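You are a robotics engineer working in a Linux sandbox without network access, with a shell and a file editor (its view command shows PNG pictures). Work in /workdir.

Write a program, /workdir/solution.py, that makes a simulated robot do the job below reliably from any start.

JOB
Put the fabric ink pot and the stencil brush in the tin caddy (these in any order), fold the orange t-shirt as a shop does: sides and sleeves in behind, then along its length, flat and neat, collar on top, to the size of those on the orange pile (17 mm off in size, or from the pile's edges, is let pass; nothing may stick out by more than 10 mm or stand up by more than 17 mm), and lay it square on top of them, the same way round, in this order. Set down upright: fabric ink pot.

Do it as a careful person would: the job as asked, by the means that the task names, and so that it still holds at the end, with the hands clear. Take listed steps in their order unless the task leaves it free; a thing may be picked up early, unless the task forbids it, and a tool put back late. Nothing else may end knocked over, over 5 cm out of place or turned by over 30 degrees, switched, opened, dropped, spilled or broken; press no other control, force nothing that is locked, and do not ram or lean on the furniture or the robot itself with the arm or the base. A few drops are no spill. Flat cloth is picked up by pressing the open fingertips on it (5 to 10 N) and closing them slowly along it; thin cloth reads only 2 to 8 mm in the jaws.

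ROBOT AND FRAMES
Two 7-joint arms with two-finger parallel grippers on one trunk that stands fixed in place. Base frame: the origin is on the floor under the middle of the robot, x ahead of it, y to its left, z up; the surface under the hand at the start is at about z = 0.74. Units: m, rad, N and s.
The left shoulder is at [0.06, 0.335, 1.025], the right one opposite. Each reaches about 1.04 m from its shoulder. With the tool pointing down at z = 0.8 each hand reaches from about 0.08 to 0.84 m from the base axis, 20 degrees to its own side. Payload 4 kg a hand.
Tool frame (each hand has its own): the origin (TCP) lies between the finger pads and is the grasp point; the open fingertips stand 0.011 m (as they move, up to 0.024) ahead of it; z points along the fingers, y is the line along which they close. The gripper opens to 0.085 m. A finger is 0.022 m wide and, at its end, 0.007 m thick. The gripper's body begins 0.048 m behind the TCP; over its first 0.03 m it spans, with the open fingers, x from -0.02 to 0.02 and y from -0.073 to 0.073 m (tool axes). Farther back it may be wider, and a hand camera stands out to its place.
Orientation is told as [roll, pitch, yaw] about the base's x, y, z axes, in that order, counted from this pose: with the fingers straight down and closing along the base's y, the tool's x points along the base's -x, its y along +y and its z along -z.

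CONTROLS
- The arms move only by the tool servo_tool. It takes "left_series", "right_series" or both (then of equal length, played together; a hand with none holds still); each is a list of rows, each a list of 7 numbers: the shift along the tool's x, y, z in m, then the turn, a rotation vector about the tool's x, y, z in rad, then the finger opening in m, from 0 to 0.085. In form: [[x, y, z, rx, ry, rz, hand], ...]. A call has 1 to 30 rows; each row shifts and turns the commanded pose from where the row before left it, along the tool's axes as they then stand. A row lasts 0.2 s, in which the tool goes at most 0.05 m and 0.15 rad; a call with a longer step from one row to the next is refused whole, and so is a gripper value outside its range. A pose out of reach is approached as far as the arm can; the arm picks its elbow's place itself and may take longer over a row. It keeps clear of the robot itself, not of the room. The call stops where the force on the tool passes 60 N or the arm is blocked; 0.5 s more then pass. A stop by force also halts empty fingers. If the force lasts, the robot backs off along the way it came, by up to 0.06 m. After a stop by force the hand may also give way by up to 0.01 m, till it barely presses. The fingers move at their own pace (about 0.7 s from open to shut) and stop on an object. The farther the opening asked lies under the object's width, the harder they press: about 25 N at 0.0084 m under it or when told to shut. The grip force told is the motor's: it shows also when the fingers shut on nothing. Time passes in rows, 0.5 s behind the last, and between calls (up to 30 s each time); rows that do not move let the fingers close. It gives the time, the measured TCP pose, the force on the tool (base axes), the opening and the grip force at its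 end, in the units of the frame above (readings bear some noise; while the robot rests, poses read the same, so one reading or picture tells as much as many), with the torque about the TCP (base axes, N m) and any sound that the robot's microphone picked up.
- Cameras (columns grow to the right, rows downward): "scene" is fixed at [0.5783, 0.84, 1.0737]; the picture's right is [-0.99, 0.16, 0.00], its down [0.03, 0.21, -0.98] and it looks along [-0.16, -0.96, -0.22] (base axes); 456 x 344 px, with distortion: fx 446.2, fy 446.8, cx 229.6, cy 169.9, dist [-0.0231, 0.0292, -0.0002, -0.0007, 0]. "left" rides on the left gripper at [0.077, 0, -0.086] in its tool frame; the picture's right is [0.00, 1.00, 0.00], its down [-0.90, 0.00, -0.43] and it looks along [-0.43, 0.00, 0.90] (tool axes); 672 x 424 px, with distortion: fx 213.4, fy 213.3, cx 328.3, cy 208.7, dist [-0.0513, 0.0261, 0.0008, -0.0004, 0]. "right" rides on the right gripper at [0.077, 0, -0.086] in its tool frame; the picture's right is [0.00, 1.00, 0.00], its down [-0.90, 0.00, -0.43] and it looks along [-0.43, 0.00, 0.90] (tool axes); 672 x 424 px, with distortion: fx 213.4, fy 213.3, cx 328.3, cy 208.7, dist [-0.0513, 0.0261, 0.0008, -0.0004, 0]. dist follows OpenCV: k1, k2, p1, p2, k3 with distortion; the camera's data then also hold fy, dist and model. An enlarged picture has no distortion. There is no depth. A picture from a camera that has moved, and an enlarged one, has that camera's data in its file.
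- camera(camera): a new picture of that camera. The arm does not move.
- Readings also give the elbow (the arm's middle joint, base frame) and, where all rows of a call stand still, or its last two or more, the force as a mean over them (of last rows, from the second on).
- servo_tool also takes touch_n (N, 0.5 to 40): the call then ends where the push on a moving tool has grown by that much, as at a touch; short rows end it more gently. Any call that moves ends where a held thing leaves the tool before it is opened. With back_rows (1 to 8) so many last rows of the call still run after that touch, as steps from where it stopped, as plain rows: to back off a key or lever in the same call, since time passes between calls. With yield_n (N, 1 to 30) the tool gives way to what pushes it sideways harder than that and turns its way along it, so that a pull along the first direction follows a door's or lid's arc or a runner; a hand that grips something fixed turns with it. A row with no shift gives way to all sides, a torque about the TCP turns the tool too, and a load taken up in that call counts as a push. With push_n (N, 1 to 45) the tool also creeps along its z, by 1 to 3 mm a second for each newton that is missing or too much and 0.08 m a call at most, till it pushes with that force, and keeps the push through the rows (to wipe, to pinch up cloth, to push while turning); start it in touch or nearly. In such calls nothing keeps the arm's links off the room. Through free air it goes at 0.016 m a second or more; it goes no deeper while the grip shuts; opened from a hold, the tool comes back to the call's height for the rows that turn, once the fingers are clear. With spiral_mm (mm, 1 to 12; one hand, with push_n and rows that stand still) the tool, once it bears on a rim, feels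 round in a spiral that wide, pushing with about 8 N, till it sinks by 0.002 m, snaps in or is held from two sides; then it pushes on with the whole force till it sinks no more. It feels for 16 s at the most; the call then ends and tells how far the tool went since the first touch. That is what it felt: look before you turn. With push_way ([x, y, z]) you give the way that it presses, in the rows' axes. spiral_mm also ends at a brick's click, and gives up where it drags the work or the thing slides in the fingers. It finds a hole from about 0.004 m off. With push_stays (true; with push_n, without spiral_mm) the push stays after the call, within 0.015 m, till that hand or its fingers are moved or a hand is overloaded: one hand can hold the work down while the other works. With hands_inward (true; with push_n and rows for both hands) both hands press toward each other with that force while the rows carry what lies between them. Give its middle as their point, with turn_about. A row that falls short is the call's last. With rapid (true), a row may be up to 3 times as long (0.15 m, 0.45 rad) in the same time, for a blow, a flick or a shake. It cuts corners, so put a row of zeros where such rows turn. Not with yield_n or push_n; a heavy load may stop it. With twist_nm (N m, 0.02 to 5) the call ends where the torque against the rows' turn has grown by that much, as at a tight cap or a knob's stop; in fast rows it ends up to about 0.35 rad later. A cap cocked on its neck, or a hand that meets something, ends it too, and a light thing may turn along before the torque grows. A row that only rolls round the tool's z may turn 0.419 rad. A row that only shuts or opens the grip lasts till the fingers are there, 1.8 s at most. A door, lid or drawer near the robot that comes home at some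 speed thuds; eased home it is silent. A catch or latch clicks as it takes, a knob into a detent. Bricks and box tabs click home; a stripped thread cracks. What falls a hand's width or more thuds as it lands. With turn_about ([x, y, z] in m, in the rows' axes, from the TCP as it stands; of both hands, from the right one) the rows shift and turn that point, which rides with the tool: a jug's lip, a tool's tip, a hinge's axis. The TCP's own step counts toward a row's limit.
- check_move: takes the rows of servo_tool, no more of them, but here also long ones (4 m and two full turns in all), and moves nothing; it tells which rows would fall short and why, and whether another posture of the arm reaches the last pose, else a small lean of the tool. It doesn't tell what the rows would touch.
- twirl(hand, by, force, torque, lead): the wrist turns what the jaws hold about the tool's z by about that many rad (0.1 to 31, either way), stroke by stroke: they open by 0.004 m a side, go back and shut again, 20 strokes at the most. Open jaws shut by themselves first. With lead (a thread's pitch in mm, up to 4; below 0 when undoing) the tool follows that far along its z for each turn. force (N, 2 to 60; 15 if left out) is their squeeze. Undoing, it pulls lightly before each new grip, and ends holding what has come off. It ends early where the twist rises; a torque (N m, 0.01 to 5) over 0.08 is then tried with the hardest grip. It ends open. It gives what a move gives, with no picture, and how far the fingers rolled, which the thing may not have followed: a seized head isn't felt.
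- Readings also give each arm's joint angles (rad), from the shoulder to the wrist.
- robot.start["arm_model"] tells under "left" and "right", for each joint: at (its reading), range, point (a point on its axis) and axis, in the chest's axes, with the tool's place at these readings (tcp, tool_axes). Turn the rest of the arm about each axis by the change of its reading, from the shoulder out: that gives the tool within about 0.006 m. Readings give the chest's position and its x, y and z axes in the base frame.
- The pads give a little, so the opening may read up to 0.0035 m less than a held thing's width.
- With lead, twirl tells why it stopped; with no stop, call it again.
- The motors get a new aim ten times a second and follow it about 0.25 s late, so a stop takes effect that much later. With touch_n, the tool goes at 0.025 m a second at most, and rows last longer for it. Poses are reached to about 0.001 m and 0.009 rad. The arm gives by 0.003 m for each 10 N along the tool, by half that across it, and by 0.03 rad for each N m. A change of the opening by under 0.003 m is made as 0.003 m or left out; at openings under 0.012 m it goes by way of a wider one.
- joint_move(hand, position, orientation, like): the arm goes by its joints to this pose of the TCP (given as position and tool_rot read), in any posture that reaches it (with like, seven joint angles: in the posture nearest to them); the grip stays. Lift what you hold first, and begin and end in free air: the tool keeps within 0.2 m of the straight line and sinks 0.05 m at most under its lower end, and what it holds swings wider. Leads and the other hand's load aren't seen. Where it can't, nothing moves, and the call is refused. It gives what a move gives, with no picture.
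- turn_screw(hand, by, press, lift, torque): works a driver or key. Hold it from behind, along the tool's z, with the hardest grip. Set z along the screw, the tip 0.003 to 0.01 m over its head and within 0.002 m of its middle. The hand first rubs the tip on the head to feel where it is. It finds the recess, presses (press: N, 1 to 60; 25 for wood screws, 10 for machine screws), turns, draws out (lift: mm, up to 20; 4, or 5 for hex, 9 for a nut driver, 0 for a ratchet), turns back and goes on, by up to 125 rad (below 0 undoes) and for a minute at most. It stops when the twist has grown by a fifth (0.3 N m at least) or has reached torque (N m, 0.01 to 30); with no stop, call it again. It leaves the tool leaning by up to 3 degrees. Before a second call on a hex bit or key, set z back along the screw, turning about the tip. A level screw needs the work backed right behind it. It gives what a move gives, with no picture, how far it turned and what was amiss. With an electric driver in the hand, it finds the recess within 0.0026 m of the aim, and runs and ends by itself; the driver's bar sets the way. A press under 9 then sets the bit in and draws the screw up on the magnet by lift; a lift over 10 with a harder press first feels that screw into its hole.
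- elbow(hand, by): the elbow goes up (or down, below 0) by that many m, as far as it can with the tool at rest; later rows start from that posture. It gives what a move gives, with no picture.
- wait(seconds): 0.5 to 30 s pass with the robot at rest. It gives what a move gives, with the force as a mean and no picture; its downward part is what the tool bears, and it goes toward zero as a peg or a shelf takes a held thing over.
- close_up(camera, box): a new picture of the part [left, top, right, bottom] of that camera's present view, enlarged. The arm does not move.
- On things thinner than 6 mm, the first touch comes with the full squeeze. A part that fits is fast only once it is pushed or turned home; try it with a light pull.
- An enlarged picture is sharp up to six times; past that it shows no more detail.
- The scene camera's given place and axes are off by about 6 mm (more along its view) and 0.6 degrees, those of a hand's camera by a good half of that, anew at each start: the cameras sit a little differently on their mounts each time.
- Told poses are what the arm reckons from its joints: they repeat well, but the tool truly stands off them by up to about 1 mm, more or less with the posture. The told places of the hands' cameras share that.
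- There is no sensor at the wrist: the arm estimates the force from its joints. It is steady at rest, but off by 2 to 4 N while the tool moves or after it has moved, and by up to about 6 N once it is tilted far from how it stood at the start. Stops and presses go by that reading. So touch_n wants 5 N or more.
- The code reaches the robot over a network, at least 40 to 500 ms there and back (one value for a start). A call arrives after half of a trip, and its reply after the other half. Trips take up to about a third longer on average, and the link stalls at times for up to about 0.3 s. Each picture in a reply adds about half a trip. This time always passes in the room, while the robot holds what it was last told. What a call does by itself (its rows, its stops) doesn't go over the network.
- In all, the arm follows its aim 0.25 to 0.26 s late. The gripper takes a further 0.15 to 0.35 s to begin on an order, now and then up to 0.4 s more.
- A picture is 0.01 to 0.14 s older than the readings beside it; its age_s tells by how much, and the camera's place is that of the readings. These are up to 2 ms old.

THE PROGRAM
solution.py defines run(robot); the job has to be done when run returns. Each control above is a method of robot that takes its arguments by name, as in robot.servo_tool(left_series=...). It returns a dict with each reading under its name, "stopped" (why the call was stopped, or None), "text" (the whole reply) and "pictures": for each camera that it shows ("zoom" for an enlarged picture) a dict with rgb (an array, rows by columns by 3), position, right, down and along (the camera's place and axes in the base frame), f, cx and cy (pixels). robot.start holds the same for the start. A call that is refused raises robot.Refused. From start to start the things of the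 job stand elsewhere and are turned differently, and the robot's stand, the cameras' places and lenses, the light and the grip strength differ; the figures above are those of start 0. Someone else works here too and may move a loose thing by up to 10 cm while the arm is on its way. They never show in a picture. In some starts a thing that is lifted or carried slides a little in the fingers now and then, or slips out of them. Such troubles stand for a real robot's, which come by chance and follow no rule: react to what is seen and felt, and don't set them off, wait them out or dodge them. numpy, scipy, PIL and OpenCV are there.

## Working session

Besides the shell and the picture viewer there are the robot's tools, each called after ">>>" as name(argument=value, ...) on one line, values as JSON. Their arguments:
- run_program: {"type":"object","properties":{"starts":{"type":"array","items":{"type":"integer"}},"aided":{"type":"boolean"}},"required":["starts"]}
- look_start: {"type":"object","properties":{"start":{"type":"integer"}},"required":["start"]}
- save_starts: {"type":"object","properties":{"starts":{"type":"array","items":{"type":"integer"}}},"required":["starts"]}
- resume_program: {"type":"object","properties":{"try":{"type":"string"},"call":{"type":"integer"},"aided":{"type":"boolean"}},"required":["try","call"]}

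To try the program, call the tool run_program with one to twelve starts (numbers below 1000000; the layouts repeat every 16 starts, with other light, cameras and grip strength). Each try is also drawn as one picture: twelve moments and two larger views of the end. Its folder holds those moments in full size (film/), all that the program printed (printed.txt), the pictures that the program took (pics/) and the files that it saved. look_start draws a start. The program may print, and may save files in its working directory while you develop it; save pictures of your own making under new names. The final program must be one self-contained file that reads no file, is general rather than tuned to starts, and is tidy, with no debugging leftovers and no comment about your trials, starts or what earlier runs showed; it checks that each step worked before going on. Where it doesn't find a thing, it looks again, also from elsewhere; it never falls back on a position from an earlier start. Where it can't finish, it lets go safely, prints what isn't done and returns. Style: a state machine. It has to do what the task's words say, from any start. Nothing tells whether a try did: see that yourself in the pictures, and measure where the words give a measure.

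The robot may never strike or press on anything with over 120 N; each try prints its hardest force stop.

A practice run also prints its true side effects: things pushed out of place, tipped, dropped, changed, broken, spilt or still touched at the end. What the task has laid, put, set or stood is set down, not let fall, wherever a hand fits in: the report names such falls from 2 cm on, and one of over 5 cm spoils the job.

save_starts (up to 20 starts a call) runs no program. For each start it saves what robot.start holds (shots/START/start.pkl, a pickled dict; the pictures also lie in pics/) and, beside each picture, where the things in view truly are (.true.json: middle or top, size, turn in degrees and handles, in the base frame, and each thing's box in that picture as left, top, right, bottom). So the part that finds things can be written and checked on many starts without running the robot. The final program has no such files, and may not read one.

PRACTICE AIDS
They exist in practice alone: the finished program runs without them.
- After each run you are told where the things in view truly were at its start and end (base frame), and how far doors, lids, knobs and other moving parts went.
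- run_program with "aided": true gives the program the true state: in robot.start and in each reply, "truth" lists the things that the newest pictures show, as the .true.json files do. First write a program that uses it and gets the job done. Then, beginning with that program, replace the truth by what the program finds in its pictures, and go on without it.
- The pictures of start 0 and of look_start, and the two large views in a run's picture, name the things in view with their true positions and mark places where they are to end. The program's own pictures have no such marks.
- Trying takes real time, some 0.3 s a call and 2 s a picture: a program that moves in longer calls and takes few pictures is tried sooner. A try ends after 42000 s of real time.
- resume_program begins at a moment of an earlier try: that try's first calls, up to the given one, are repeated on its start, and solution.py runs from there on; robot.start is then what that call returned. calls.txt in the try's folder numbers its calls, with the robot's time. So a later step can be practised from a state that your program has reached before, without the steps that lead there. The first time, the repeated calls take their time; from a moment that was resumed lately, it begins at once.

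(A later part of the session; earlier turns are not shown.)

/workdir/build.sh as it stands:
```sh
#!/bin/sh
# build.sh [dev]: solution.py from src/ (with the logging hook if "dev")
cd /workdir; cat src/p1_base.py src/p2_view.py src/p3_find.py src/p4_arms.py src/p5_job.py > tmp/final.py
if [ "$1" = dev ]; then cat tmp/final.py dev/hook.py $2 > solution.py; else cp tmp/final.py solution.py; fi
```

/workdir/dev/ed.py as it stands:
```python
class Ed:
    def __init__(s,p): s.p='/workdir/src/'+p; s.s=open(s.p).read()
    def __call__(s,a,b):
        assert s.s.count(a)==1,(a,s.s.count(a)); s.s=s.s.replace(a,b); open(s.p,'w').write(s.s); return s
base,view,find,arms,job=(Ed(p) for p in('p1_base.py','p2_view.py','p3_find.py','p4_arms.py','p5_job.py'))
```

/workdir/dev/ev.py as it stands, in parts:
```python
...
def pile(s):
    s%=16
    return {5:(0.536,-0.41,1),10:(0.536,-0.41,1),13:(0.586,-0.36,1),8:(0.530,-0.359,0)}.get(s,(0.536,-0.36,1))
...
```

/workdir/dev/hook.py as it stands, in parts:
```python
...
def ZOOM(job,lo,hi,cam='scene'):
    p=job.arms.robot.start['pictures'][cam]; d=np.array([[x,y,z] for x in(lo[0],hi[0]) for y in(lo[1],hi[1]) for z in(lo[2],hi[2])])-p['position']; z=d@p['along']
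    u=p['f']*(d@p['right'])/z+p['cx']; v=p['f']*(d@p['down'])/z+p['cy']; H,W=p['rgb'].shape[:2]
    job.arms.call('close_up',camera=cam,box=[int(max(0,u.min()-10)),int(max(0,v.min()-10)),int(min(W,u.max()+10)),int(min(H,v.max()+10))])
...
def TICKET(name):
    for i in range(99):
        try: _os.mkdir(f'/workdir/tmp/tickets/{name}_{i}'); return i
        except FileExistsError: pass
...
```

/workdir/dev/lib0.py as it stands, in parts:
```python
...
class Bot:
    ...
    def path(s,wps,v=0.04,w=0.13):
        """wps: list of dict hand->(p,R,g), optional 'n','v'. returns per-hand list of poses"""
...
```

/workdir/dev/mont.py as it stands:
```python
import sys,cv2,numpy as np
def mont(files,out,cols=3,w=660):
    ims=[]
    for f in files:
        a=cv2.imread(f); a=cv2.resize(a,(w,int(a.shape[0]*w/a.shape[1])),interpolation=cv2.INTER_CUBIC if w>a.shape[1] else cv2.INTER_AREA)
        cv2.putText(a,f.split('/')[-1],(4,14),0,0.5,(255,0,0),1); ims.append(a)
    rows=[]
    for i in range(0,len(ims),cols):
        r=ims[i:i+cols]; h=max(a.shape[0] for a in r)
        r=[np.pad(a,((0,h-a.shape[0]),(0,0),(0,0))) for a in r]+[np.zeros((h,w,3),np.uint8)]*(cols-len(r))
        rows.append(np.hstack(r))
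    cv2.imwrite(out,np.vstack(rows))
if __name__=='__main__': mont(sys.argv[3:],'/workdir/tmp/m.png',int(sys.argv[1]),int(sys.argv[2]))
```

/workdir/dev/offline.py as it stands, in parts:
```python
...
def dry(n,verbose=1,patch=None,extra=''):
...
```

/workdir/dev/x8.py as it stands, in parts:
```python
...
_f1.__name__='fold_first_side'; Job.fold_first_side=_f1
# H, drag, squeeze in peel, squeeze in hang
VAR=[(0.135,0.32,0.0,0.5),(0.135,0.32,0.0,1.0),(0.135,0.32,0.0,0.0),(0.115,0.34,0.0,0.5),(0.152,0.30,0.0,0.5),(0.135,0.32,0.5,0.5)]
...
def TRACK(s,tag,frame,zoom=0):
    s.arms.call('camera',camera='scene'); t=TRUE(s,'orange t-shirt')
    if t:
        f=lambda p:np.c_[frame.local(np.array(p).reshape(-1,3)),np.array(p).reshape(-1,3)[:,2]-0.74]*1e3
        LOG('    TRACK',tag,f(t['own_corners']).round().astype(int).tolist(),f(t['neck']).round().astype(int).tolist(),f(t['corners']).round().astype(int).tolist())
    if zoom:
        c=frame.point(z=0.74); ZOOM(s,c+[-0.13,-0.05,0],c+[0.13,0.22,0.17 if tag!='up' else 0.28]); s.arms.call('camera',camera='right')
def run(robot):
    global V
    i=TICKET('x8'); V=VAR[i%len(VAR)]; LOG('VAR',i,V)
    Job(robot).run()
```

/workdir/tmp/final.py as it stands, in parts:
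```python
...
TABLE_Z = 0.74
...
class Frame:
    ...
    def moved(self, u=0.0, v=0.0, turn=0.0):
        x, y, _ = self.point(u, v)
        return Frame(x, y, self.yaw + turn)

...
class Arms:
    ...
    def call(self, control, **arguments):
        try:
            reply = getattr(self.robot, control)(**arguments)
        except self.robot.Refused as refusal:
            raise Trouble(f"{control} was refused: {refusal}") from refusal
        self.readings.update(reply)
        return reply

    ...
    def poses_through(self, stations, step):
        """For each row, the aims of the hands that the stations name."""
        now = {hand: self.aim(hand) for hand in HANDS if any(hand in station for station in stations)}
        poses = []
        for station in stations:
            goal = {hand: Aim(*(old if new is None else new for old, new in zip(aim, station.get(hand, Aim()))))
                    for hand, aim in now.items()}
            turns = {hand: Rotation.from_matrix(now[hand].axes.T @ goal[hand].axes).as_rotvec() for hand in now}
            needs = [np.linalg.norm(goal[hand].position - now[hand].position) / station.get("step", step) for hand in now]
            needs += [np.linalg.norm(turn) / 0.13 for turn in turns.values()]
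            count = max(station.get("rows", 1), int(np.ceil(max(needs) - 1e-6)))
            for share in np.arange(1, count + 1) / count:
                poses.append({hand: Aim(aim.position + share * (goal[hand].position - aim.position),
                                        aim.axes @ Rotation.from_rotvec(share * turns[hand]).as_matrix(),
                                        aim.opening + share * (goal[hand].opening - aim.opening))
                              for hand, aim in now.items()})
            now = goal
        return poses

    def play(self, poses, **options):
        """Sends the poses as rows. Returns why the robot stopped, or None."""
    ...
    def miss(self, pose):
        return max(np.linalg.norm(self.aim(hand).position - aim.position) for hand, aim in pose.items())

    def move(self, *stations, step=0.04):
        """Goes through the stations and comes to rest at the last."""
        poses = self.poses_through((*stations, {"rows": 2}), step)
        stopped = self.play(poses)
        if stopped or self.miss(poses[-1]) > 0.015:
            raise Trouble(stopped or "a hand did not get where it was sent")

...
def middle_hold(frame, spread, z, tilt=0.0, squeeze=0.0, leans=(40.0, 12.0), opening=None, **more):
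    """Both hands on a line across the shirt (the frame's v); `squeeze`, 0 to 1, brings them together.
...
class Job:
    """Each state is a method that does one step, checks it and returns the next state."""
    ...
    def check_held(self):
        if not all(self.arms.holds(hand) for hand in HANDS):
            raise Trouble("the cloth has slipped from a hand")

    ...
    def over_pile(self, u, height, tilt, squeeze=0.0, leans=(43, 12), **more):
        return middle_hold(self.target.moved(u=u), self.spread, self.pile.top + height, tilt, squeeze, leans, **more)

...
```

View /workdir/tmp/m024.png

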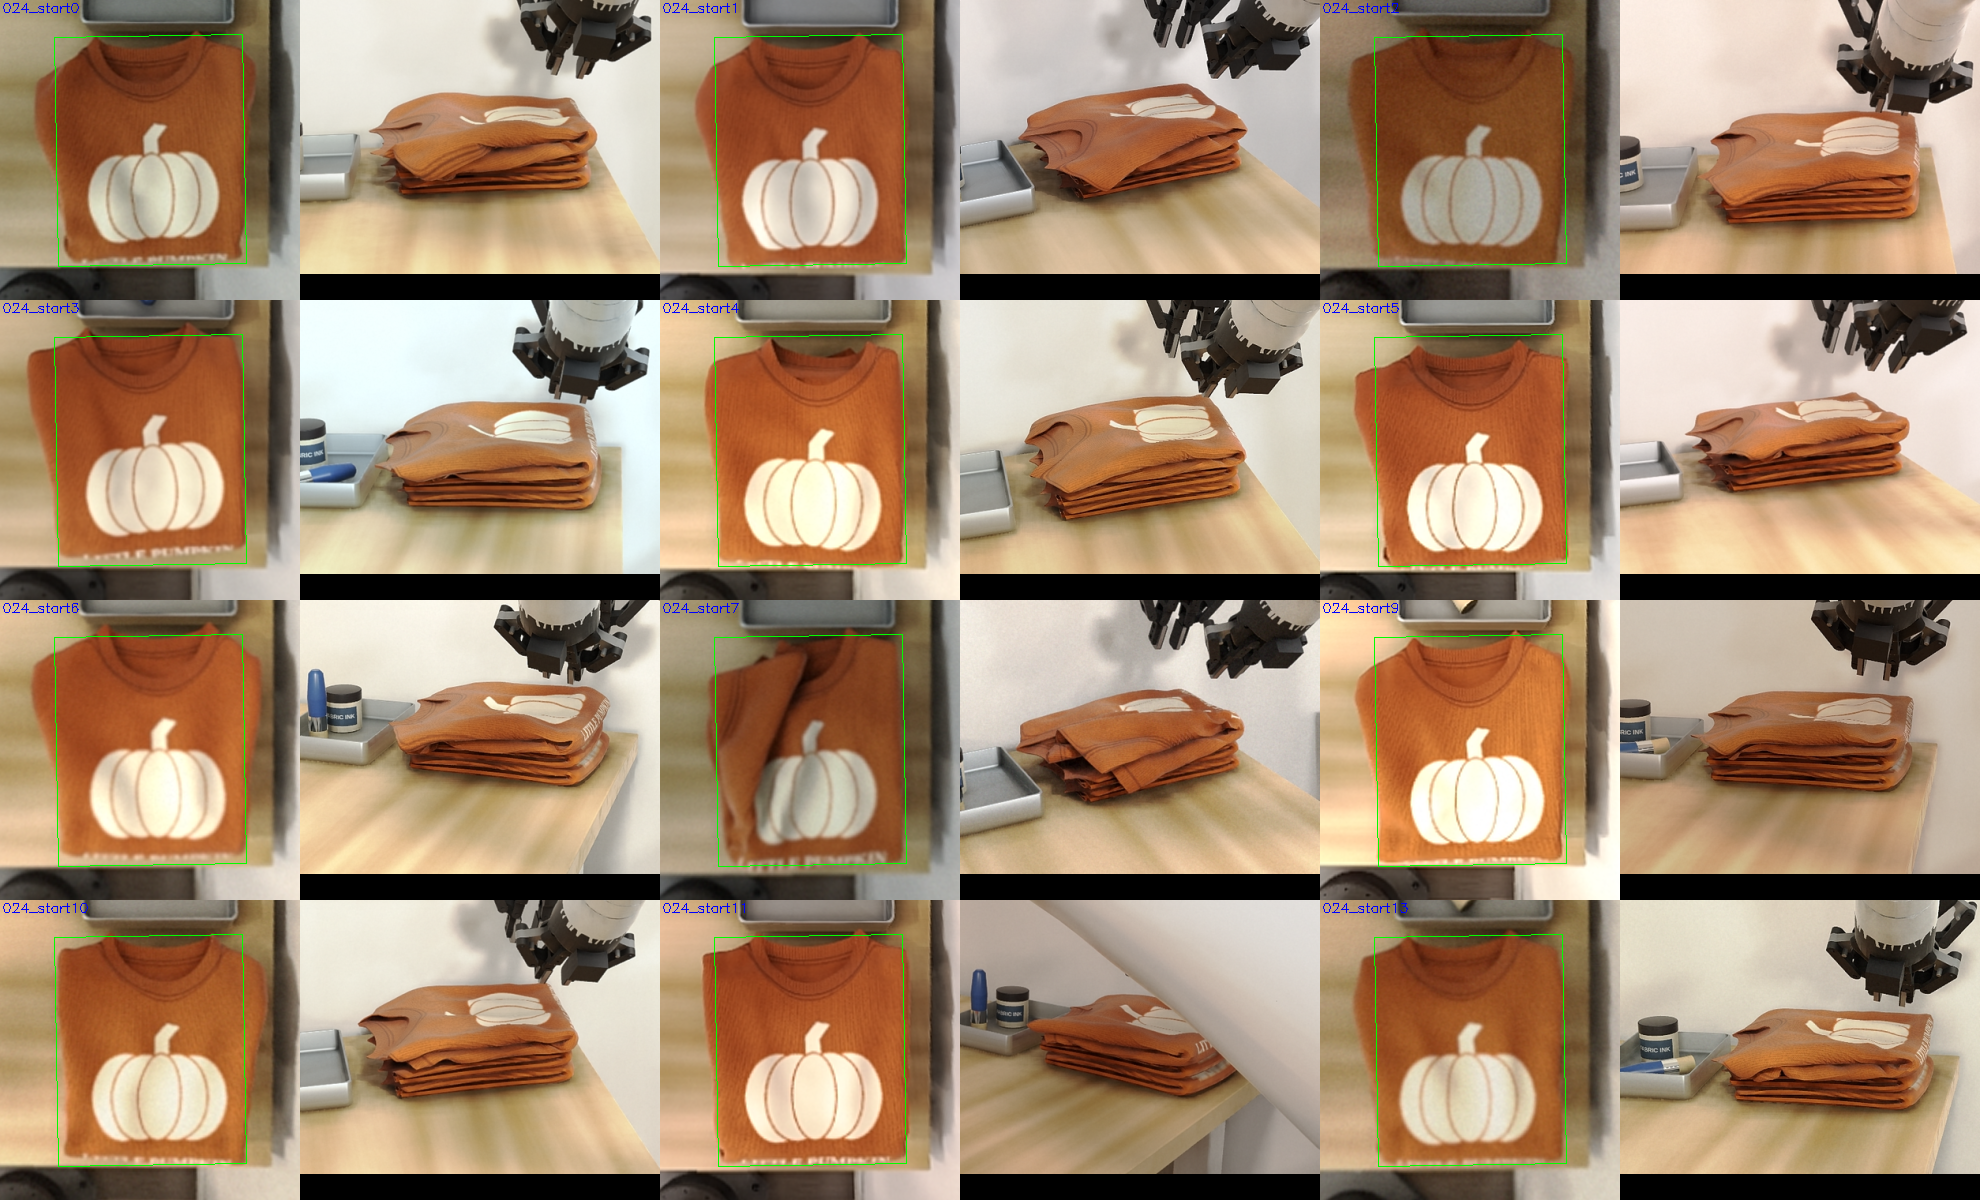

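```bash
cd /workdir; for s in 11 13 9 4; do echo == $s; grep -h -e TRACK -e VAR runs/024_start$s/log.txt; done; grep -A60 'STATE hang_over' runs/024_start11/log.txt | grep '^  \[' ; F=""; for s in 11 13 9; do F="$F $(ls runs/024_start$s/pics/*_zoom.png | head -4 | tr '\n' ' ')"; done; python3 dev/mont.py 4 420 $F && cp tmp/m.png tmp/m2.png
```

```text
== 11
VAR 9 (0.115, 0.34, 0.0, 0.5)
    TRACK pinched [[-187, 52, 2], [-176, -41, 2], [119, 40, 6], [98, -52, 1]] [[200, -7, 2]] [[-174, -101, 13], [192, -88, 25], [191, 82, 11], [-181, 97, 4]]
    TRACK arc [[-42, 49, 2], [-31, -39, 1], [67, 54, 9], [49, -33, 1]] [[149, 1, 2]] [[-31, -96, 2], [164, -52, 2], [146, 89, 8], [-46, 98, 13]]
    TRACK dragged [[54, 49, 2], [33, -35, 1], [87, 48, 22], [78, -36, 11]] [[161, -2, 2]] [[-5, -93, 115], [147, -89, 13], [157, 88, 8], [-7, 93, 114]]
    TRACK up [[-10, 54, 71], [11, -18, 81], [-2, 38, 126], [1, -13, 127]] [[8, 10, 63]] [[44, -72, 70], [64, 68, 97], [-36, 88, 86], [-17, -69, 216]]
    TRACK over [[128, 61, 97], [141, -27, 107], [128, 30, 146], [130, -13, 149]] [[152, 0, 93]] [[194, 80, 119], [93, 89, 112], [101, -65, 121], [175, -85, 108]]
== 13
VAR 3 (0.115, 0.34, 0.0, 0.5)
    TRACK pinched [[-190, 51, 2], [-176, -49, 1], [120, 52, 5], [105, -72, 2]] [[201, 0, 2]] [[-171, -104, 19], [194, -86, 17], [194, 80, 9], [-183, 96, 3]]
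    TRACK arc [[-41, 49, 2], [-27, -47, 2], [66, 53, 8], [55, -40, 2]] [[151, 1, 2]] [[-22, -97, 13], [144, -78, 9], [145, 89, 3], [-46, 101, 11]]
    TRACK dragged [[34, 52, 2], [47, -46, 1], [80, 49, 15], [80, -38, 8]] [[157, 3, 2]] [[-4, -90, 100], [145, -89, 8], [152, 92, 7], [-9, 96, 104]]
    TRACK up [[-5, 66, 75], [-2, -34, 76], [-2, 29, 117], [-31, -11, 107]] [[34, 15, 61]] [[36, -80, 85], [56, 99, 85], [-44, 97, 92], [-29, -79, 84]]
    TRACK over [[129, 70, 98], [130, -37, 102], [121, 22, 137], [101, 3, 128]] [[169, 16, 93]] [[171, -81, 118], [179, 108, 121], [89, 104, 115], [109, -86, 109]]
== 9
VAR 8 (0.135, 0.32, 0.0, 0.0)
    TRACK pinched [[-182, 60, 2], [-181, -39, 2], [109, 57, 5], [111, -56, 2]] [[198, -1, 2]] [[-176, -100, 15], [194, -85, 6], [183, 88, 11], [-174, 102, 10]]
    TRACK arc [[-30, 60, 2], [-27, -32, 2], [48, 59, 16], [34, -34, 7]] [[128, -1, 2]] [[-29, -96, 12], [121, -81, 6], [123, 88, 9], [-25, 106, 1]]
    TRACK dragged [[39, 60, 1], [30, -32, 2], [67, 54, 23], [54, -36, 14]] [[135, -3, 2]] [[-10, -87, 105], [128, -87, 7], [128, 95, 6], [-2, 96, 141]]
    TRACK up [[-14, 61, 76], [-6, -43, 73], [7, 47, 124], [-1, -24, 123]] [[28, 0, 62]] [[-31, -95, 83], [33, -95, 73], [49, 94, 84], [-28, 98, 86]]
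    TRACK over [[124, 63, 102], [128, -41, 103], [139, 39, 151], [127, -15, 148]] [[160, -4, 96]] [[193, 84, 121], [112, 99, 111], [107, -96, 111], [170, -98, 110]]
== 4
VAR 10 (0.152, 0.3, 0.0, 0.5)
    TRACK pinched [[-190, 49, 2], [-175, -57, 2], [112, 51, 6], [104, -70, 1]] [[197, -20, 2]] [[194, -90, 9], [194, 67, 17], [-184, 94, 8], [-169, -107, 12]]
    TRACK arc [[-27, 52, 2], [-17, -55, 1], [25, 49, 30], [18, -37, 10]] [[103, -16, 2]] [[-21, -109, 2], [102, -85, 13], [101, 80, 2], [-31, 98, 2]]
    TRACK dragged [[15, 50, 2], [30, -54, 1], [43, 49, 32], [42, -36, 13]] [[113, -15, 2]] [[-5, -89, 155], [113, -87, 11], [107, 92, 1], [-4, 92, 134]]
    TRACK up [[-7, 51, 70], [17, -43, 74], [10, 35, 138], [-15, -21, 116]] [[11, -9, 62]] [[47, -80, 93], [56, 79, 86], [-26, 84, 82], [-26, -58, 147]]
    TRACK over [[130, 63, 98], [155, -47, 105], [132, 38, 163], [117, -13, 138]] [[160, -11, 97]] [[194, 79, 121], [100, 95, 111], [113, -78, 306], [183, -86, 133]]
  [85] t=222.2 camera scene  
  [86] t=225.1 servo_tool   
  [87] t=225.1 camera scene  
  [88] t=225.1 close_up scene  
  [89] t=225.1 camera right  
  [90] t=228.3 servo_tool   
  [91] t=228.3 camera scene  
  [92] t=228.3 close_up scene  
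  [93] t=228.3 camera right  
  [94] t=231.0 servo_tool   
  [95] t=231.0 camera scene  
  [96] t=231.0 close_up scene  
  [97] t=231.0 camera right  
  [98] t=236.0 servo_tool   
  [99] t=236.0 camera scene  
  [100] t=236.0 close_up scene  
  [101] t=240.1 servo_tool   
  [102] t=243.5 servo_tool   
  [103] t=244.4 servo_tool  {'push_n': 10} 
  [104] t=245.8 servo_tool   
  [105] t=245.8 close_up scene  
  [106] t=248.9 servo_tool   
  [107] t=252.5 servo_tool   
  [108] t=252.5 camera right  
```

View /workdir/tmp/m2.png

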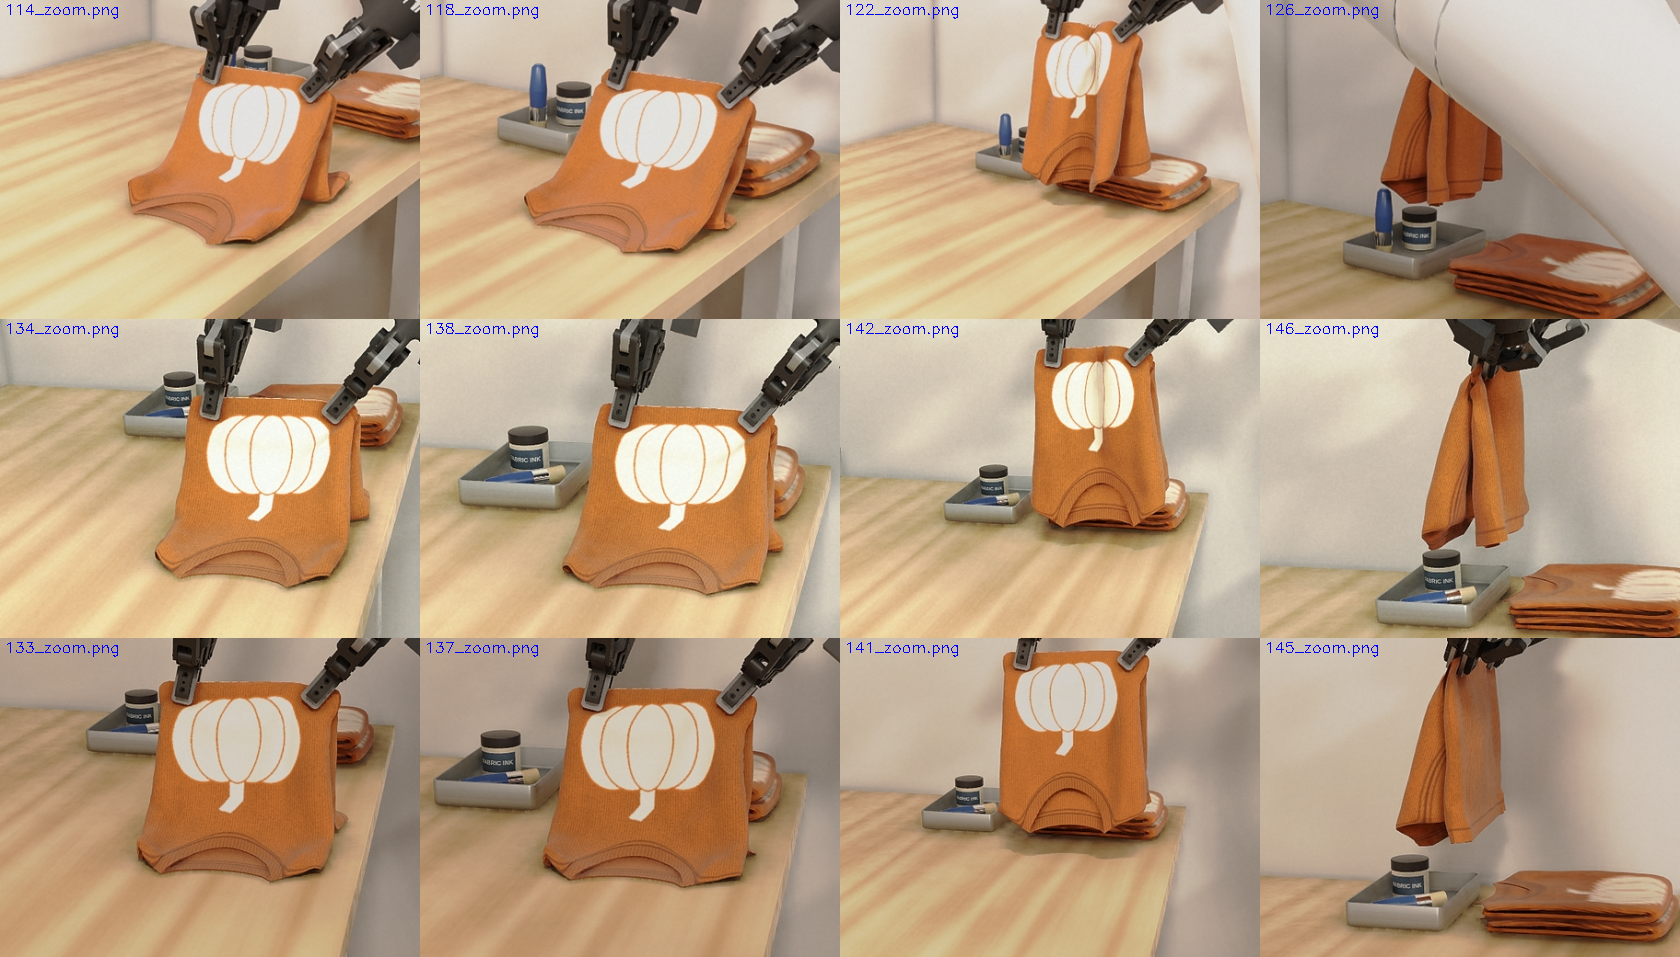

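```bash
cd /workdir && grep STATE runs/024_start11/log.txt | tr '\n' ';'; echo
python3 - <<'EOF'
import sys; sys.path.insert(0,'dev')
from ed import *
arms('''np.linalg.norm(turn) / 0.13 for turn''','''np.linalg.norm(turn) / station.get("turn", 0.13) for turn''')
arms('''    def move(self, *stations, step=0.04):''','''    def move(self, *stations, step=0.04, **options):''')
arms('''        stopped = self.play(poses)
        if stopped or self.miss(poses[-1]) > 0.015:''','''        stopped = self.play(poses, **options)
        if stopped or self.miss(poses[-1]) > 0.015:''')
s=open('dev/x8.py').read()
head=s[:s.index('# H, drag')]; tail=s[s.index('#RUN'):]
mid='''
# mode, squeeze, H of the turn
VAR=[('hop',0.0,0.222),('hop',0.35,0.222),('rapid',0.0,0.222),('pivot',0.0,0.17),('pivot',0.0,0.145),('light',0.0,0.195)]
V=VAR[0]
def LE(q): return (40 + 8 * min(1.0, 1.5 * q), 12 - 9 * q)
def _h(s):
    mode,q,H=V; c=s.crease; P=s.target=s.pile.frame; top=s.pile.top-TABLE_Z
    def at(f,z,tilt,q=0,le=None,**k): return middle_hold(f,s.spread,TABLE_Z+z,tilt,q,le or LE(q),**k)
    TRACK(s,'pinched',c)
    e=P.moved(0.03,-0.028,78)
    s.arms.move(at(c.moved(-0.02),0.066,0),at(c.moved(-0.08),0.11,0),at(c.moved(-0.14,-0.003,4),0.12,0),at(P.moved(0.022,0.19,102),0.12,-5),
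                at(P.moved(0.04,0.11,94),0.125,-12),at(P.moved(0.04,0.04,84),0.14,-18),at(P.moved(0.035,0.0,80),0.155,-22),at(e,0.168,-24),step=0.028)
    TRACK(s,'climbed',e,1)
    fold = 0.0165 - s.pile.length / 2
    down=[s.over_pile(fold + 0.025, 0.043, 17, 0.1*q,step=0.028), s.over_pile(fold, 0.02, 15,step=0.028)]
    if mode in('hop','rapid','light'):
        k=dict(step=0.06,turn=0.26) if mode=='rapid' else dict(step=0.045,turn=0.148)
        u=0.11 if mode!='light' else 0.085
        S=[at(P.moved(0.045,-0.005,62),top+H-0.012,-12,0.6*q,**k),at(P.moved(u-0.025,0,30),top+H,8,q,**k),at(P.moved(u,0,0),top+H-0.004,26,q,**k),
           at(P.moved(0.064,0,0),top+0.163,24,0.8*q,step=0.035)]
        s.arms.move(*S,*down,**({'rapid':True} if mode=='rapid' else {}))
    else:
        u=0.055 if H>0.16 else 0.025; f=P.moved(u)
        s.arms.move(at(P.moved(0.03,-0.033,60),top+H,-16),at(P.moved(0.6*u+0.008,-0.03,40),top+H,-6),at(P.moved(0.85*u,-0.014,18),top+H,5),at(f,top+H,16),step=0.028)
        TRACK(s,'turned',f,1)
        s.arms.move(s.over_pile(-0.025,0.12,17),*down,step=0.028)
    return s.lay_on_pile
def _l(self):
    self.check_held()
    return self.release
def TRACK(*a): pass
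_h.__name__='hang_over_pile'; Job.hang_over_pile=_h
_l.__name__='lay_on_pile'; Job.lay_on_pile=_l
'''
tail=tail.replace("TICKET('x8')","TICKET('x9')").replace("ZOOM(s,c+[-0.13,-0.05,0],c+[0.13,0.22,0.17 if tag!='up' else 0.28]); s.arms.call('camera',camera='right')","ZOOM(s,c+[-0.13,-0.1,0],c+[0.16,0.16,0.22]); s.arms.call('camera',camera='left')")
open('dev/x9.py','w').write(head+mid+tail)
EOF
./build.sh; python3 - <<'EOF' 2>&1 | grep -v -e pinch_ 
import sys; sys.path.insert(0,'dev')
import offline
src=open('dev/x9.py').read().split('#RUN')[0]
for n,v in ((0,1),(5,0),(13,2),(0,3),(5,4),(13,3)):
    offline.dry(n,1,extra='\n'+src+f'\nV=VAR[{v}]\n')
EOF
```

```text
STATE survey call=0 real=0;STATE locate call=15 real=36;STATE approach call=19 real=42;STATE take call=25 real=53;STATE carry_to_caddy call=28 real=58;STATE set_down call=31 real=67;STATE check_caddy call=34 real=75;STATE next_thing call=36 real=77;STATE locate call=36 real=77;STATE approach call=40 real=83;STATE take call=46 real=93;STATE carry_to_caddy call=49 real=98;STATE set_down call=52 real=110;STATE check_caddy call=55 real=118;STATE next_thing call=57 real=120;STATE pinch_first_side call=57 real=120;STATE fold_first_side call=65 real=418;STATE pinch_second_side call=69 real=771;STATE fold_second_side call=74 real=959;STATE pinch_middle call=76 real=1102;STATE hang_over_pile call=84 real=1415;STATE lay_on_pile call=99 real=1773;STATE release call=101 real=1862;STATE inspect call=104 real=1949;
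  hang_over_pile t=209 arm=0.155 | l [ 0.8  1.1 -0.9  1.1  1.6  0.9 -1.9] r [ 0.   0.7 -0.2  1.4  0.6  1.1 -0.6]
  hang_over_pile t=215 wall=-0.501 rq6=0.120 | l [ 0.3  1.2 -1.1  1.6  1.9  0.5 -0.6] r [ 0.1  0.4  0.3  2.3  0.4  0.1 -1.9]
  release        t=218 wall=-0.497 rq6=0.120 | l [ 0.2  1.3 -1.2  1.6  1.9  0.4 -0.5] r [ 0.3  0.5  0.4  2.2  0.6  0.3 -2.1]
layout 0 t=227 ['r90/15', 'r51/15']
  hang_over_pile t=208 arm=0.137 | l [ 0.9  1.2 -0.9  0.8  1.6  1.  -1.8] r [-0.1  0.7 -0.2  1.4  0.6  1.1 -0.6]
  hang_over_pile t=214 arm=0.152 wall=-0.505 rq6=0.107 | l [ 0.4  1.3 -1.1  1.4  1.8  0.5 -0.5] r [-0.1  0.5  0.2  2.3  0.4  0.1 -1.7]
  release        t=217 wall=-0.497 rq6=0.107 | l [ 0.3  1.3 -1.1  1.5  1.8  0.4 -0.4] r [ 0.2  0.5  0.4  2.2  0.6  0.3 -2. ]
layout 5 t=227 ['r90/15', 'r47/15']
  hang_over_pile t=240 arm=0.160 | l [ 0.7  1.1 -0.9  1.   1.6  0.9 -1.8] r [ 0.1  0.8 -0.1  1.2  0.6  1.2 -0.5]
Traceback (most recent call last):
  File "<stdin>", line 5, in <module>
  File "/workdir/dev/offline.py", line 27, in dry
    try: st=st()
            ~~^^
  File "<string>", line 1167, in _h
  File "<string>", line 603, in move
  File "<string>", line 592, in play
  File "<string>", line 536, in call
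  File "/workdir/dev/sim.py", line 54, in servo_tool
    r=S[h][i]; p,R=cur[h]; assert np.linalg.norm(r[:3])<=0.05*(3 if k.get('rapid') else 1) and np.linalg.norm(r[3:6])<=0.15
                                  ^^^^^^^^^^^^^^^^^^^^^^^^^^^^^^^^^^^^^^^^^^^^^^^^^^^^^^^^^^^^^^^^^^^^^^^^^^^^^^^^^^^^^^^^^
AssertionError
```

```bash
cd /workdir && ls && cat dev/x9.py && cat build.sh
```

```text
build.sh
dev
pics
runs
shots
solution.py
src
start0
tmp
ROOM=0.115; MIDDLE_PINCH=0.066; SPREAD={"left":0.066,"right":-0.066}
def _f1(self):
    global ROOM
    hem = self.shirt.foot; ROOM=0.095-hem.y; s=ROOM+0.01
    def hold(u, v, z, turn=90, tilt=-10, leans=(10, 0), **more):
        return self.side_hold(hem, u, v, z, turn, tilt, leans, **more)
    rising = [hold(*station, np.add(leans, self.more_lean)) for *station, leans in (
        (0.205, 0.035+0.05*s, 0.14, 12, 0, (25, 10)), (0.195, 0.02+0.15*s, 0.2, 28, -6, (22, 10)),
        (0.185, 0.005+0.3*s, 0.26, 45, -12, (20, 10)), (0.185, 0.0+0.5*s, 0.31, 60, -21, (18, 8)),
        (0.185, -0.005+0.75*s, 0.36, 75, -30, (15, 5)))]
    self.arms.move(*rising, hold(0.265, ROOM, 0.375, tilt=-40), hold(0.42, ROOM, 0.35, tilt=-42), step=0.03)
    self.check_held()
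    self.arms.move(*(hold(u, ROOM, z, tilt=tilt) for u, z, tilt in (
        (0.4, 0.335, -42), (0.26, 0.16, -36), (0.19, 0.1, -30), (0.11, 0.08, -23), (0.05, 0.05, -16), (0.02, 0.017, -10))), step=0.028)
    self.arms.move(jaws(0.022), hold(0.01, ROOM, 0.07, step=0.02), hold(0.08, ROOM+0.04, 0.2, tilt=0),
                   {"left": hold(0.08, ROOM+0.17, 0.26, tilt=0, opening=OPEN)["left"]})
    self.laid_at = hem.moved(0.105, ROOM, turn=90)
    return self.pinch_second_side
_f1.__name__='fold_first_side'; Job.fold_first_side=_f1

# mode, squeeze, H of the turn
VAR=[('hop',0.0,0.222),('hop',0.35,0.222),('rapid',0.0,0.222),('pivot',0.0,0.17),('pivot',0.0,0.145),('light',0.0,0.195)]
V=VAR[0]
def LE(q): return (40 + 8 * min(1.0, 1.5 * q), 12 - 9 * q)
def _h(s):
    mode,q,H=V; c=s.crease; P=s.target=s.pile.frame; top=s.pile.top-TABLE_Z
    def at(f,z,tilt,q=0,le=None,**k): return middle_hold(f,s.spread,TABLE_Z+z,tilt,q,le or LE(q),**k)
    TRACK(s,'pinched',c)
    e=P.moved(0.03,-0.028,78)
    s.arms.move(at(c.moved(-0.02),0.066,0),at(c.moved(-0.08),0.11,0),at(c.moved(-0.14,-0.003,4),0.12,0),at(P.moved(0.022,0.19,102),0.12,-5),
                at(P.moved(0.04,0.11,94),0.125,-12),at(P.moved(0.04,0.04,84),0.14,-18),at(P.moved(0.035,0.0,80),0.155,-22),at(e,0.168,-24),step=0.028)
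    TRACK(s,'climbed',e,1)
    fold = 0.0165 - s.pile.length / 2
    down=[s.over_pile(fold + 0.025, 0.043, 17, 0.1*q,step=0.028), s.over_pile(fold, 0.02, 15,step=0.028)]
    if mode in('hop','rapid','light'):
        k=dict(step=0.06,turn=0.26) if mode=='rapid' else dict(step=0.045,turn=0.148)
        u=0.11 if mode!='light' else 0.085
        S=[at(P.moved(0.045,-0.005,62),top+H-0.012,-12,0.6*q,**k),at(P.moved(u-0.025,0,30),top+H,8,q,**k),at(P.moved(u,0,0),top+H-0.004,26,q,**k),
           at(P.moved(0.064,0,0),top+0.163,24,0.8*q,step=0.035)]
        s.arms.move(*S,*down,**({'rapid':True} if mode=='rapid' else {}))
    else:
        u=0.055 if H>0.16 else 0.025; f=P.moved(u)
        s.arms.move(at(P.moved(0.03,-0.033,60),top+H,-16),at(P.moved(0.6*u+0.008,-0.03,40),top+H,-6),at(P.moved(0.85*u,-0.014,18),top+H,5),at(f,top+H,16),step=0.028)
        TRACK(s,'turned',f,1)
        s.arms.move(s.over_pile(-0.025,0.12,17),*down,step=0.028)
    return s.lay_on_pile
def _l(self):
    self.check_held()
    return self.release
def TRACK(*a): pass
_h.__name__='hang_over_pile'; Job.hang_over_pile=_h
_l.__name__='lay_on_pile'; Job.lay_on_pile=_l
#RUN
for _n in('hang_over_pile','lay_on_pile','fold_first_side'): _wrap(_n)
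def TRACK(s,tag,frame,zoom=0):
    s.arms.call('camera',camera='scene'); t=TRUE(s,'orange t-shirt')
    if t:
        f=lambda p:np.c_[frame.local(np.array(p).reshape(-1,3)),np.array(p).reshape(-1,3)[:,2]-0.74]*1e3
        LOG('    TRACK',tag,f(t['own_corners']).round().astype(int).tolist(),f(t['neck']).round().astype(int).tolist(),f(t['corners']).round().astype(int).tolist())
    if zoom:
        c=frame.point(z=0.74); ZOOM(s,c+[-0.13,-0.1,0],c+[0.16,0.16,0.22]); s.arms.call('camera',camera='left')
def run(robot):
    global V
    i=TICKET('x9'); V=VAR[i%len(VAR)]; LOG('VAR',i,V)
    Job(robot).run()
#!/bin/sh
# build.sh [dev]: solution.py from src/ (with the logging hook if "dev")
cd /workdir; cat src/p1_base.py src/p2_view.py src/p3_find.py src/p4_arms.py src/p5_job.py > tmp/final.py
if [ "$1" = dev ]; then cat tmp/final.py dev/hook.py $2 > solution.py; else cp tmp/final.py solution.py; fi
```

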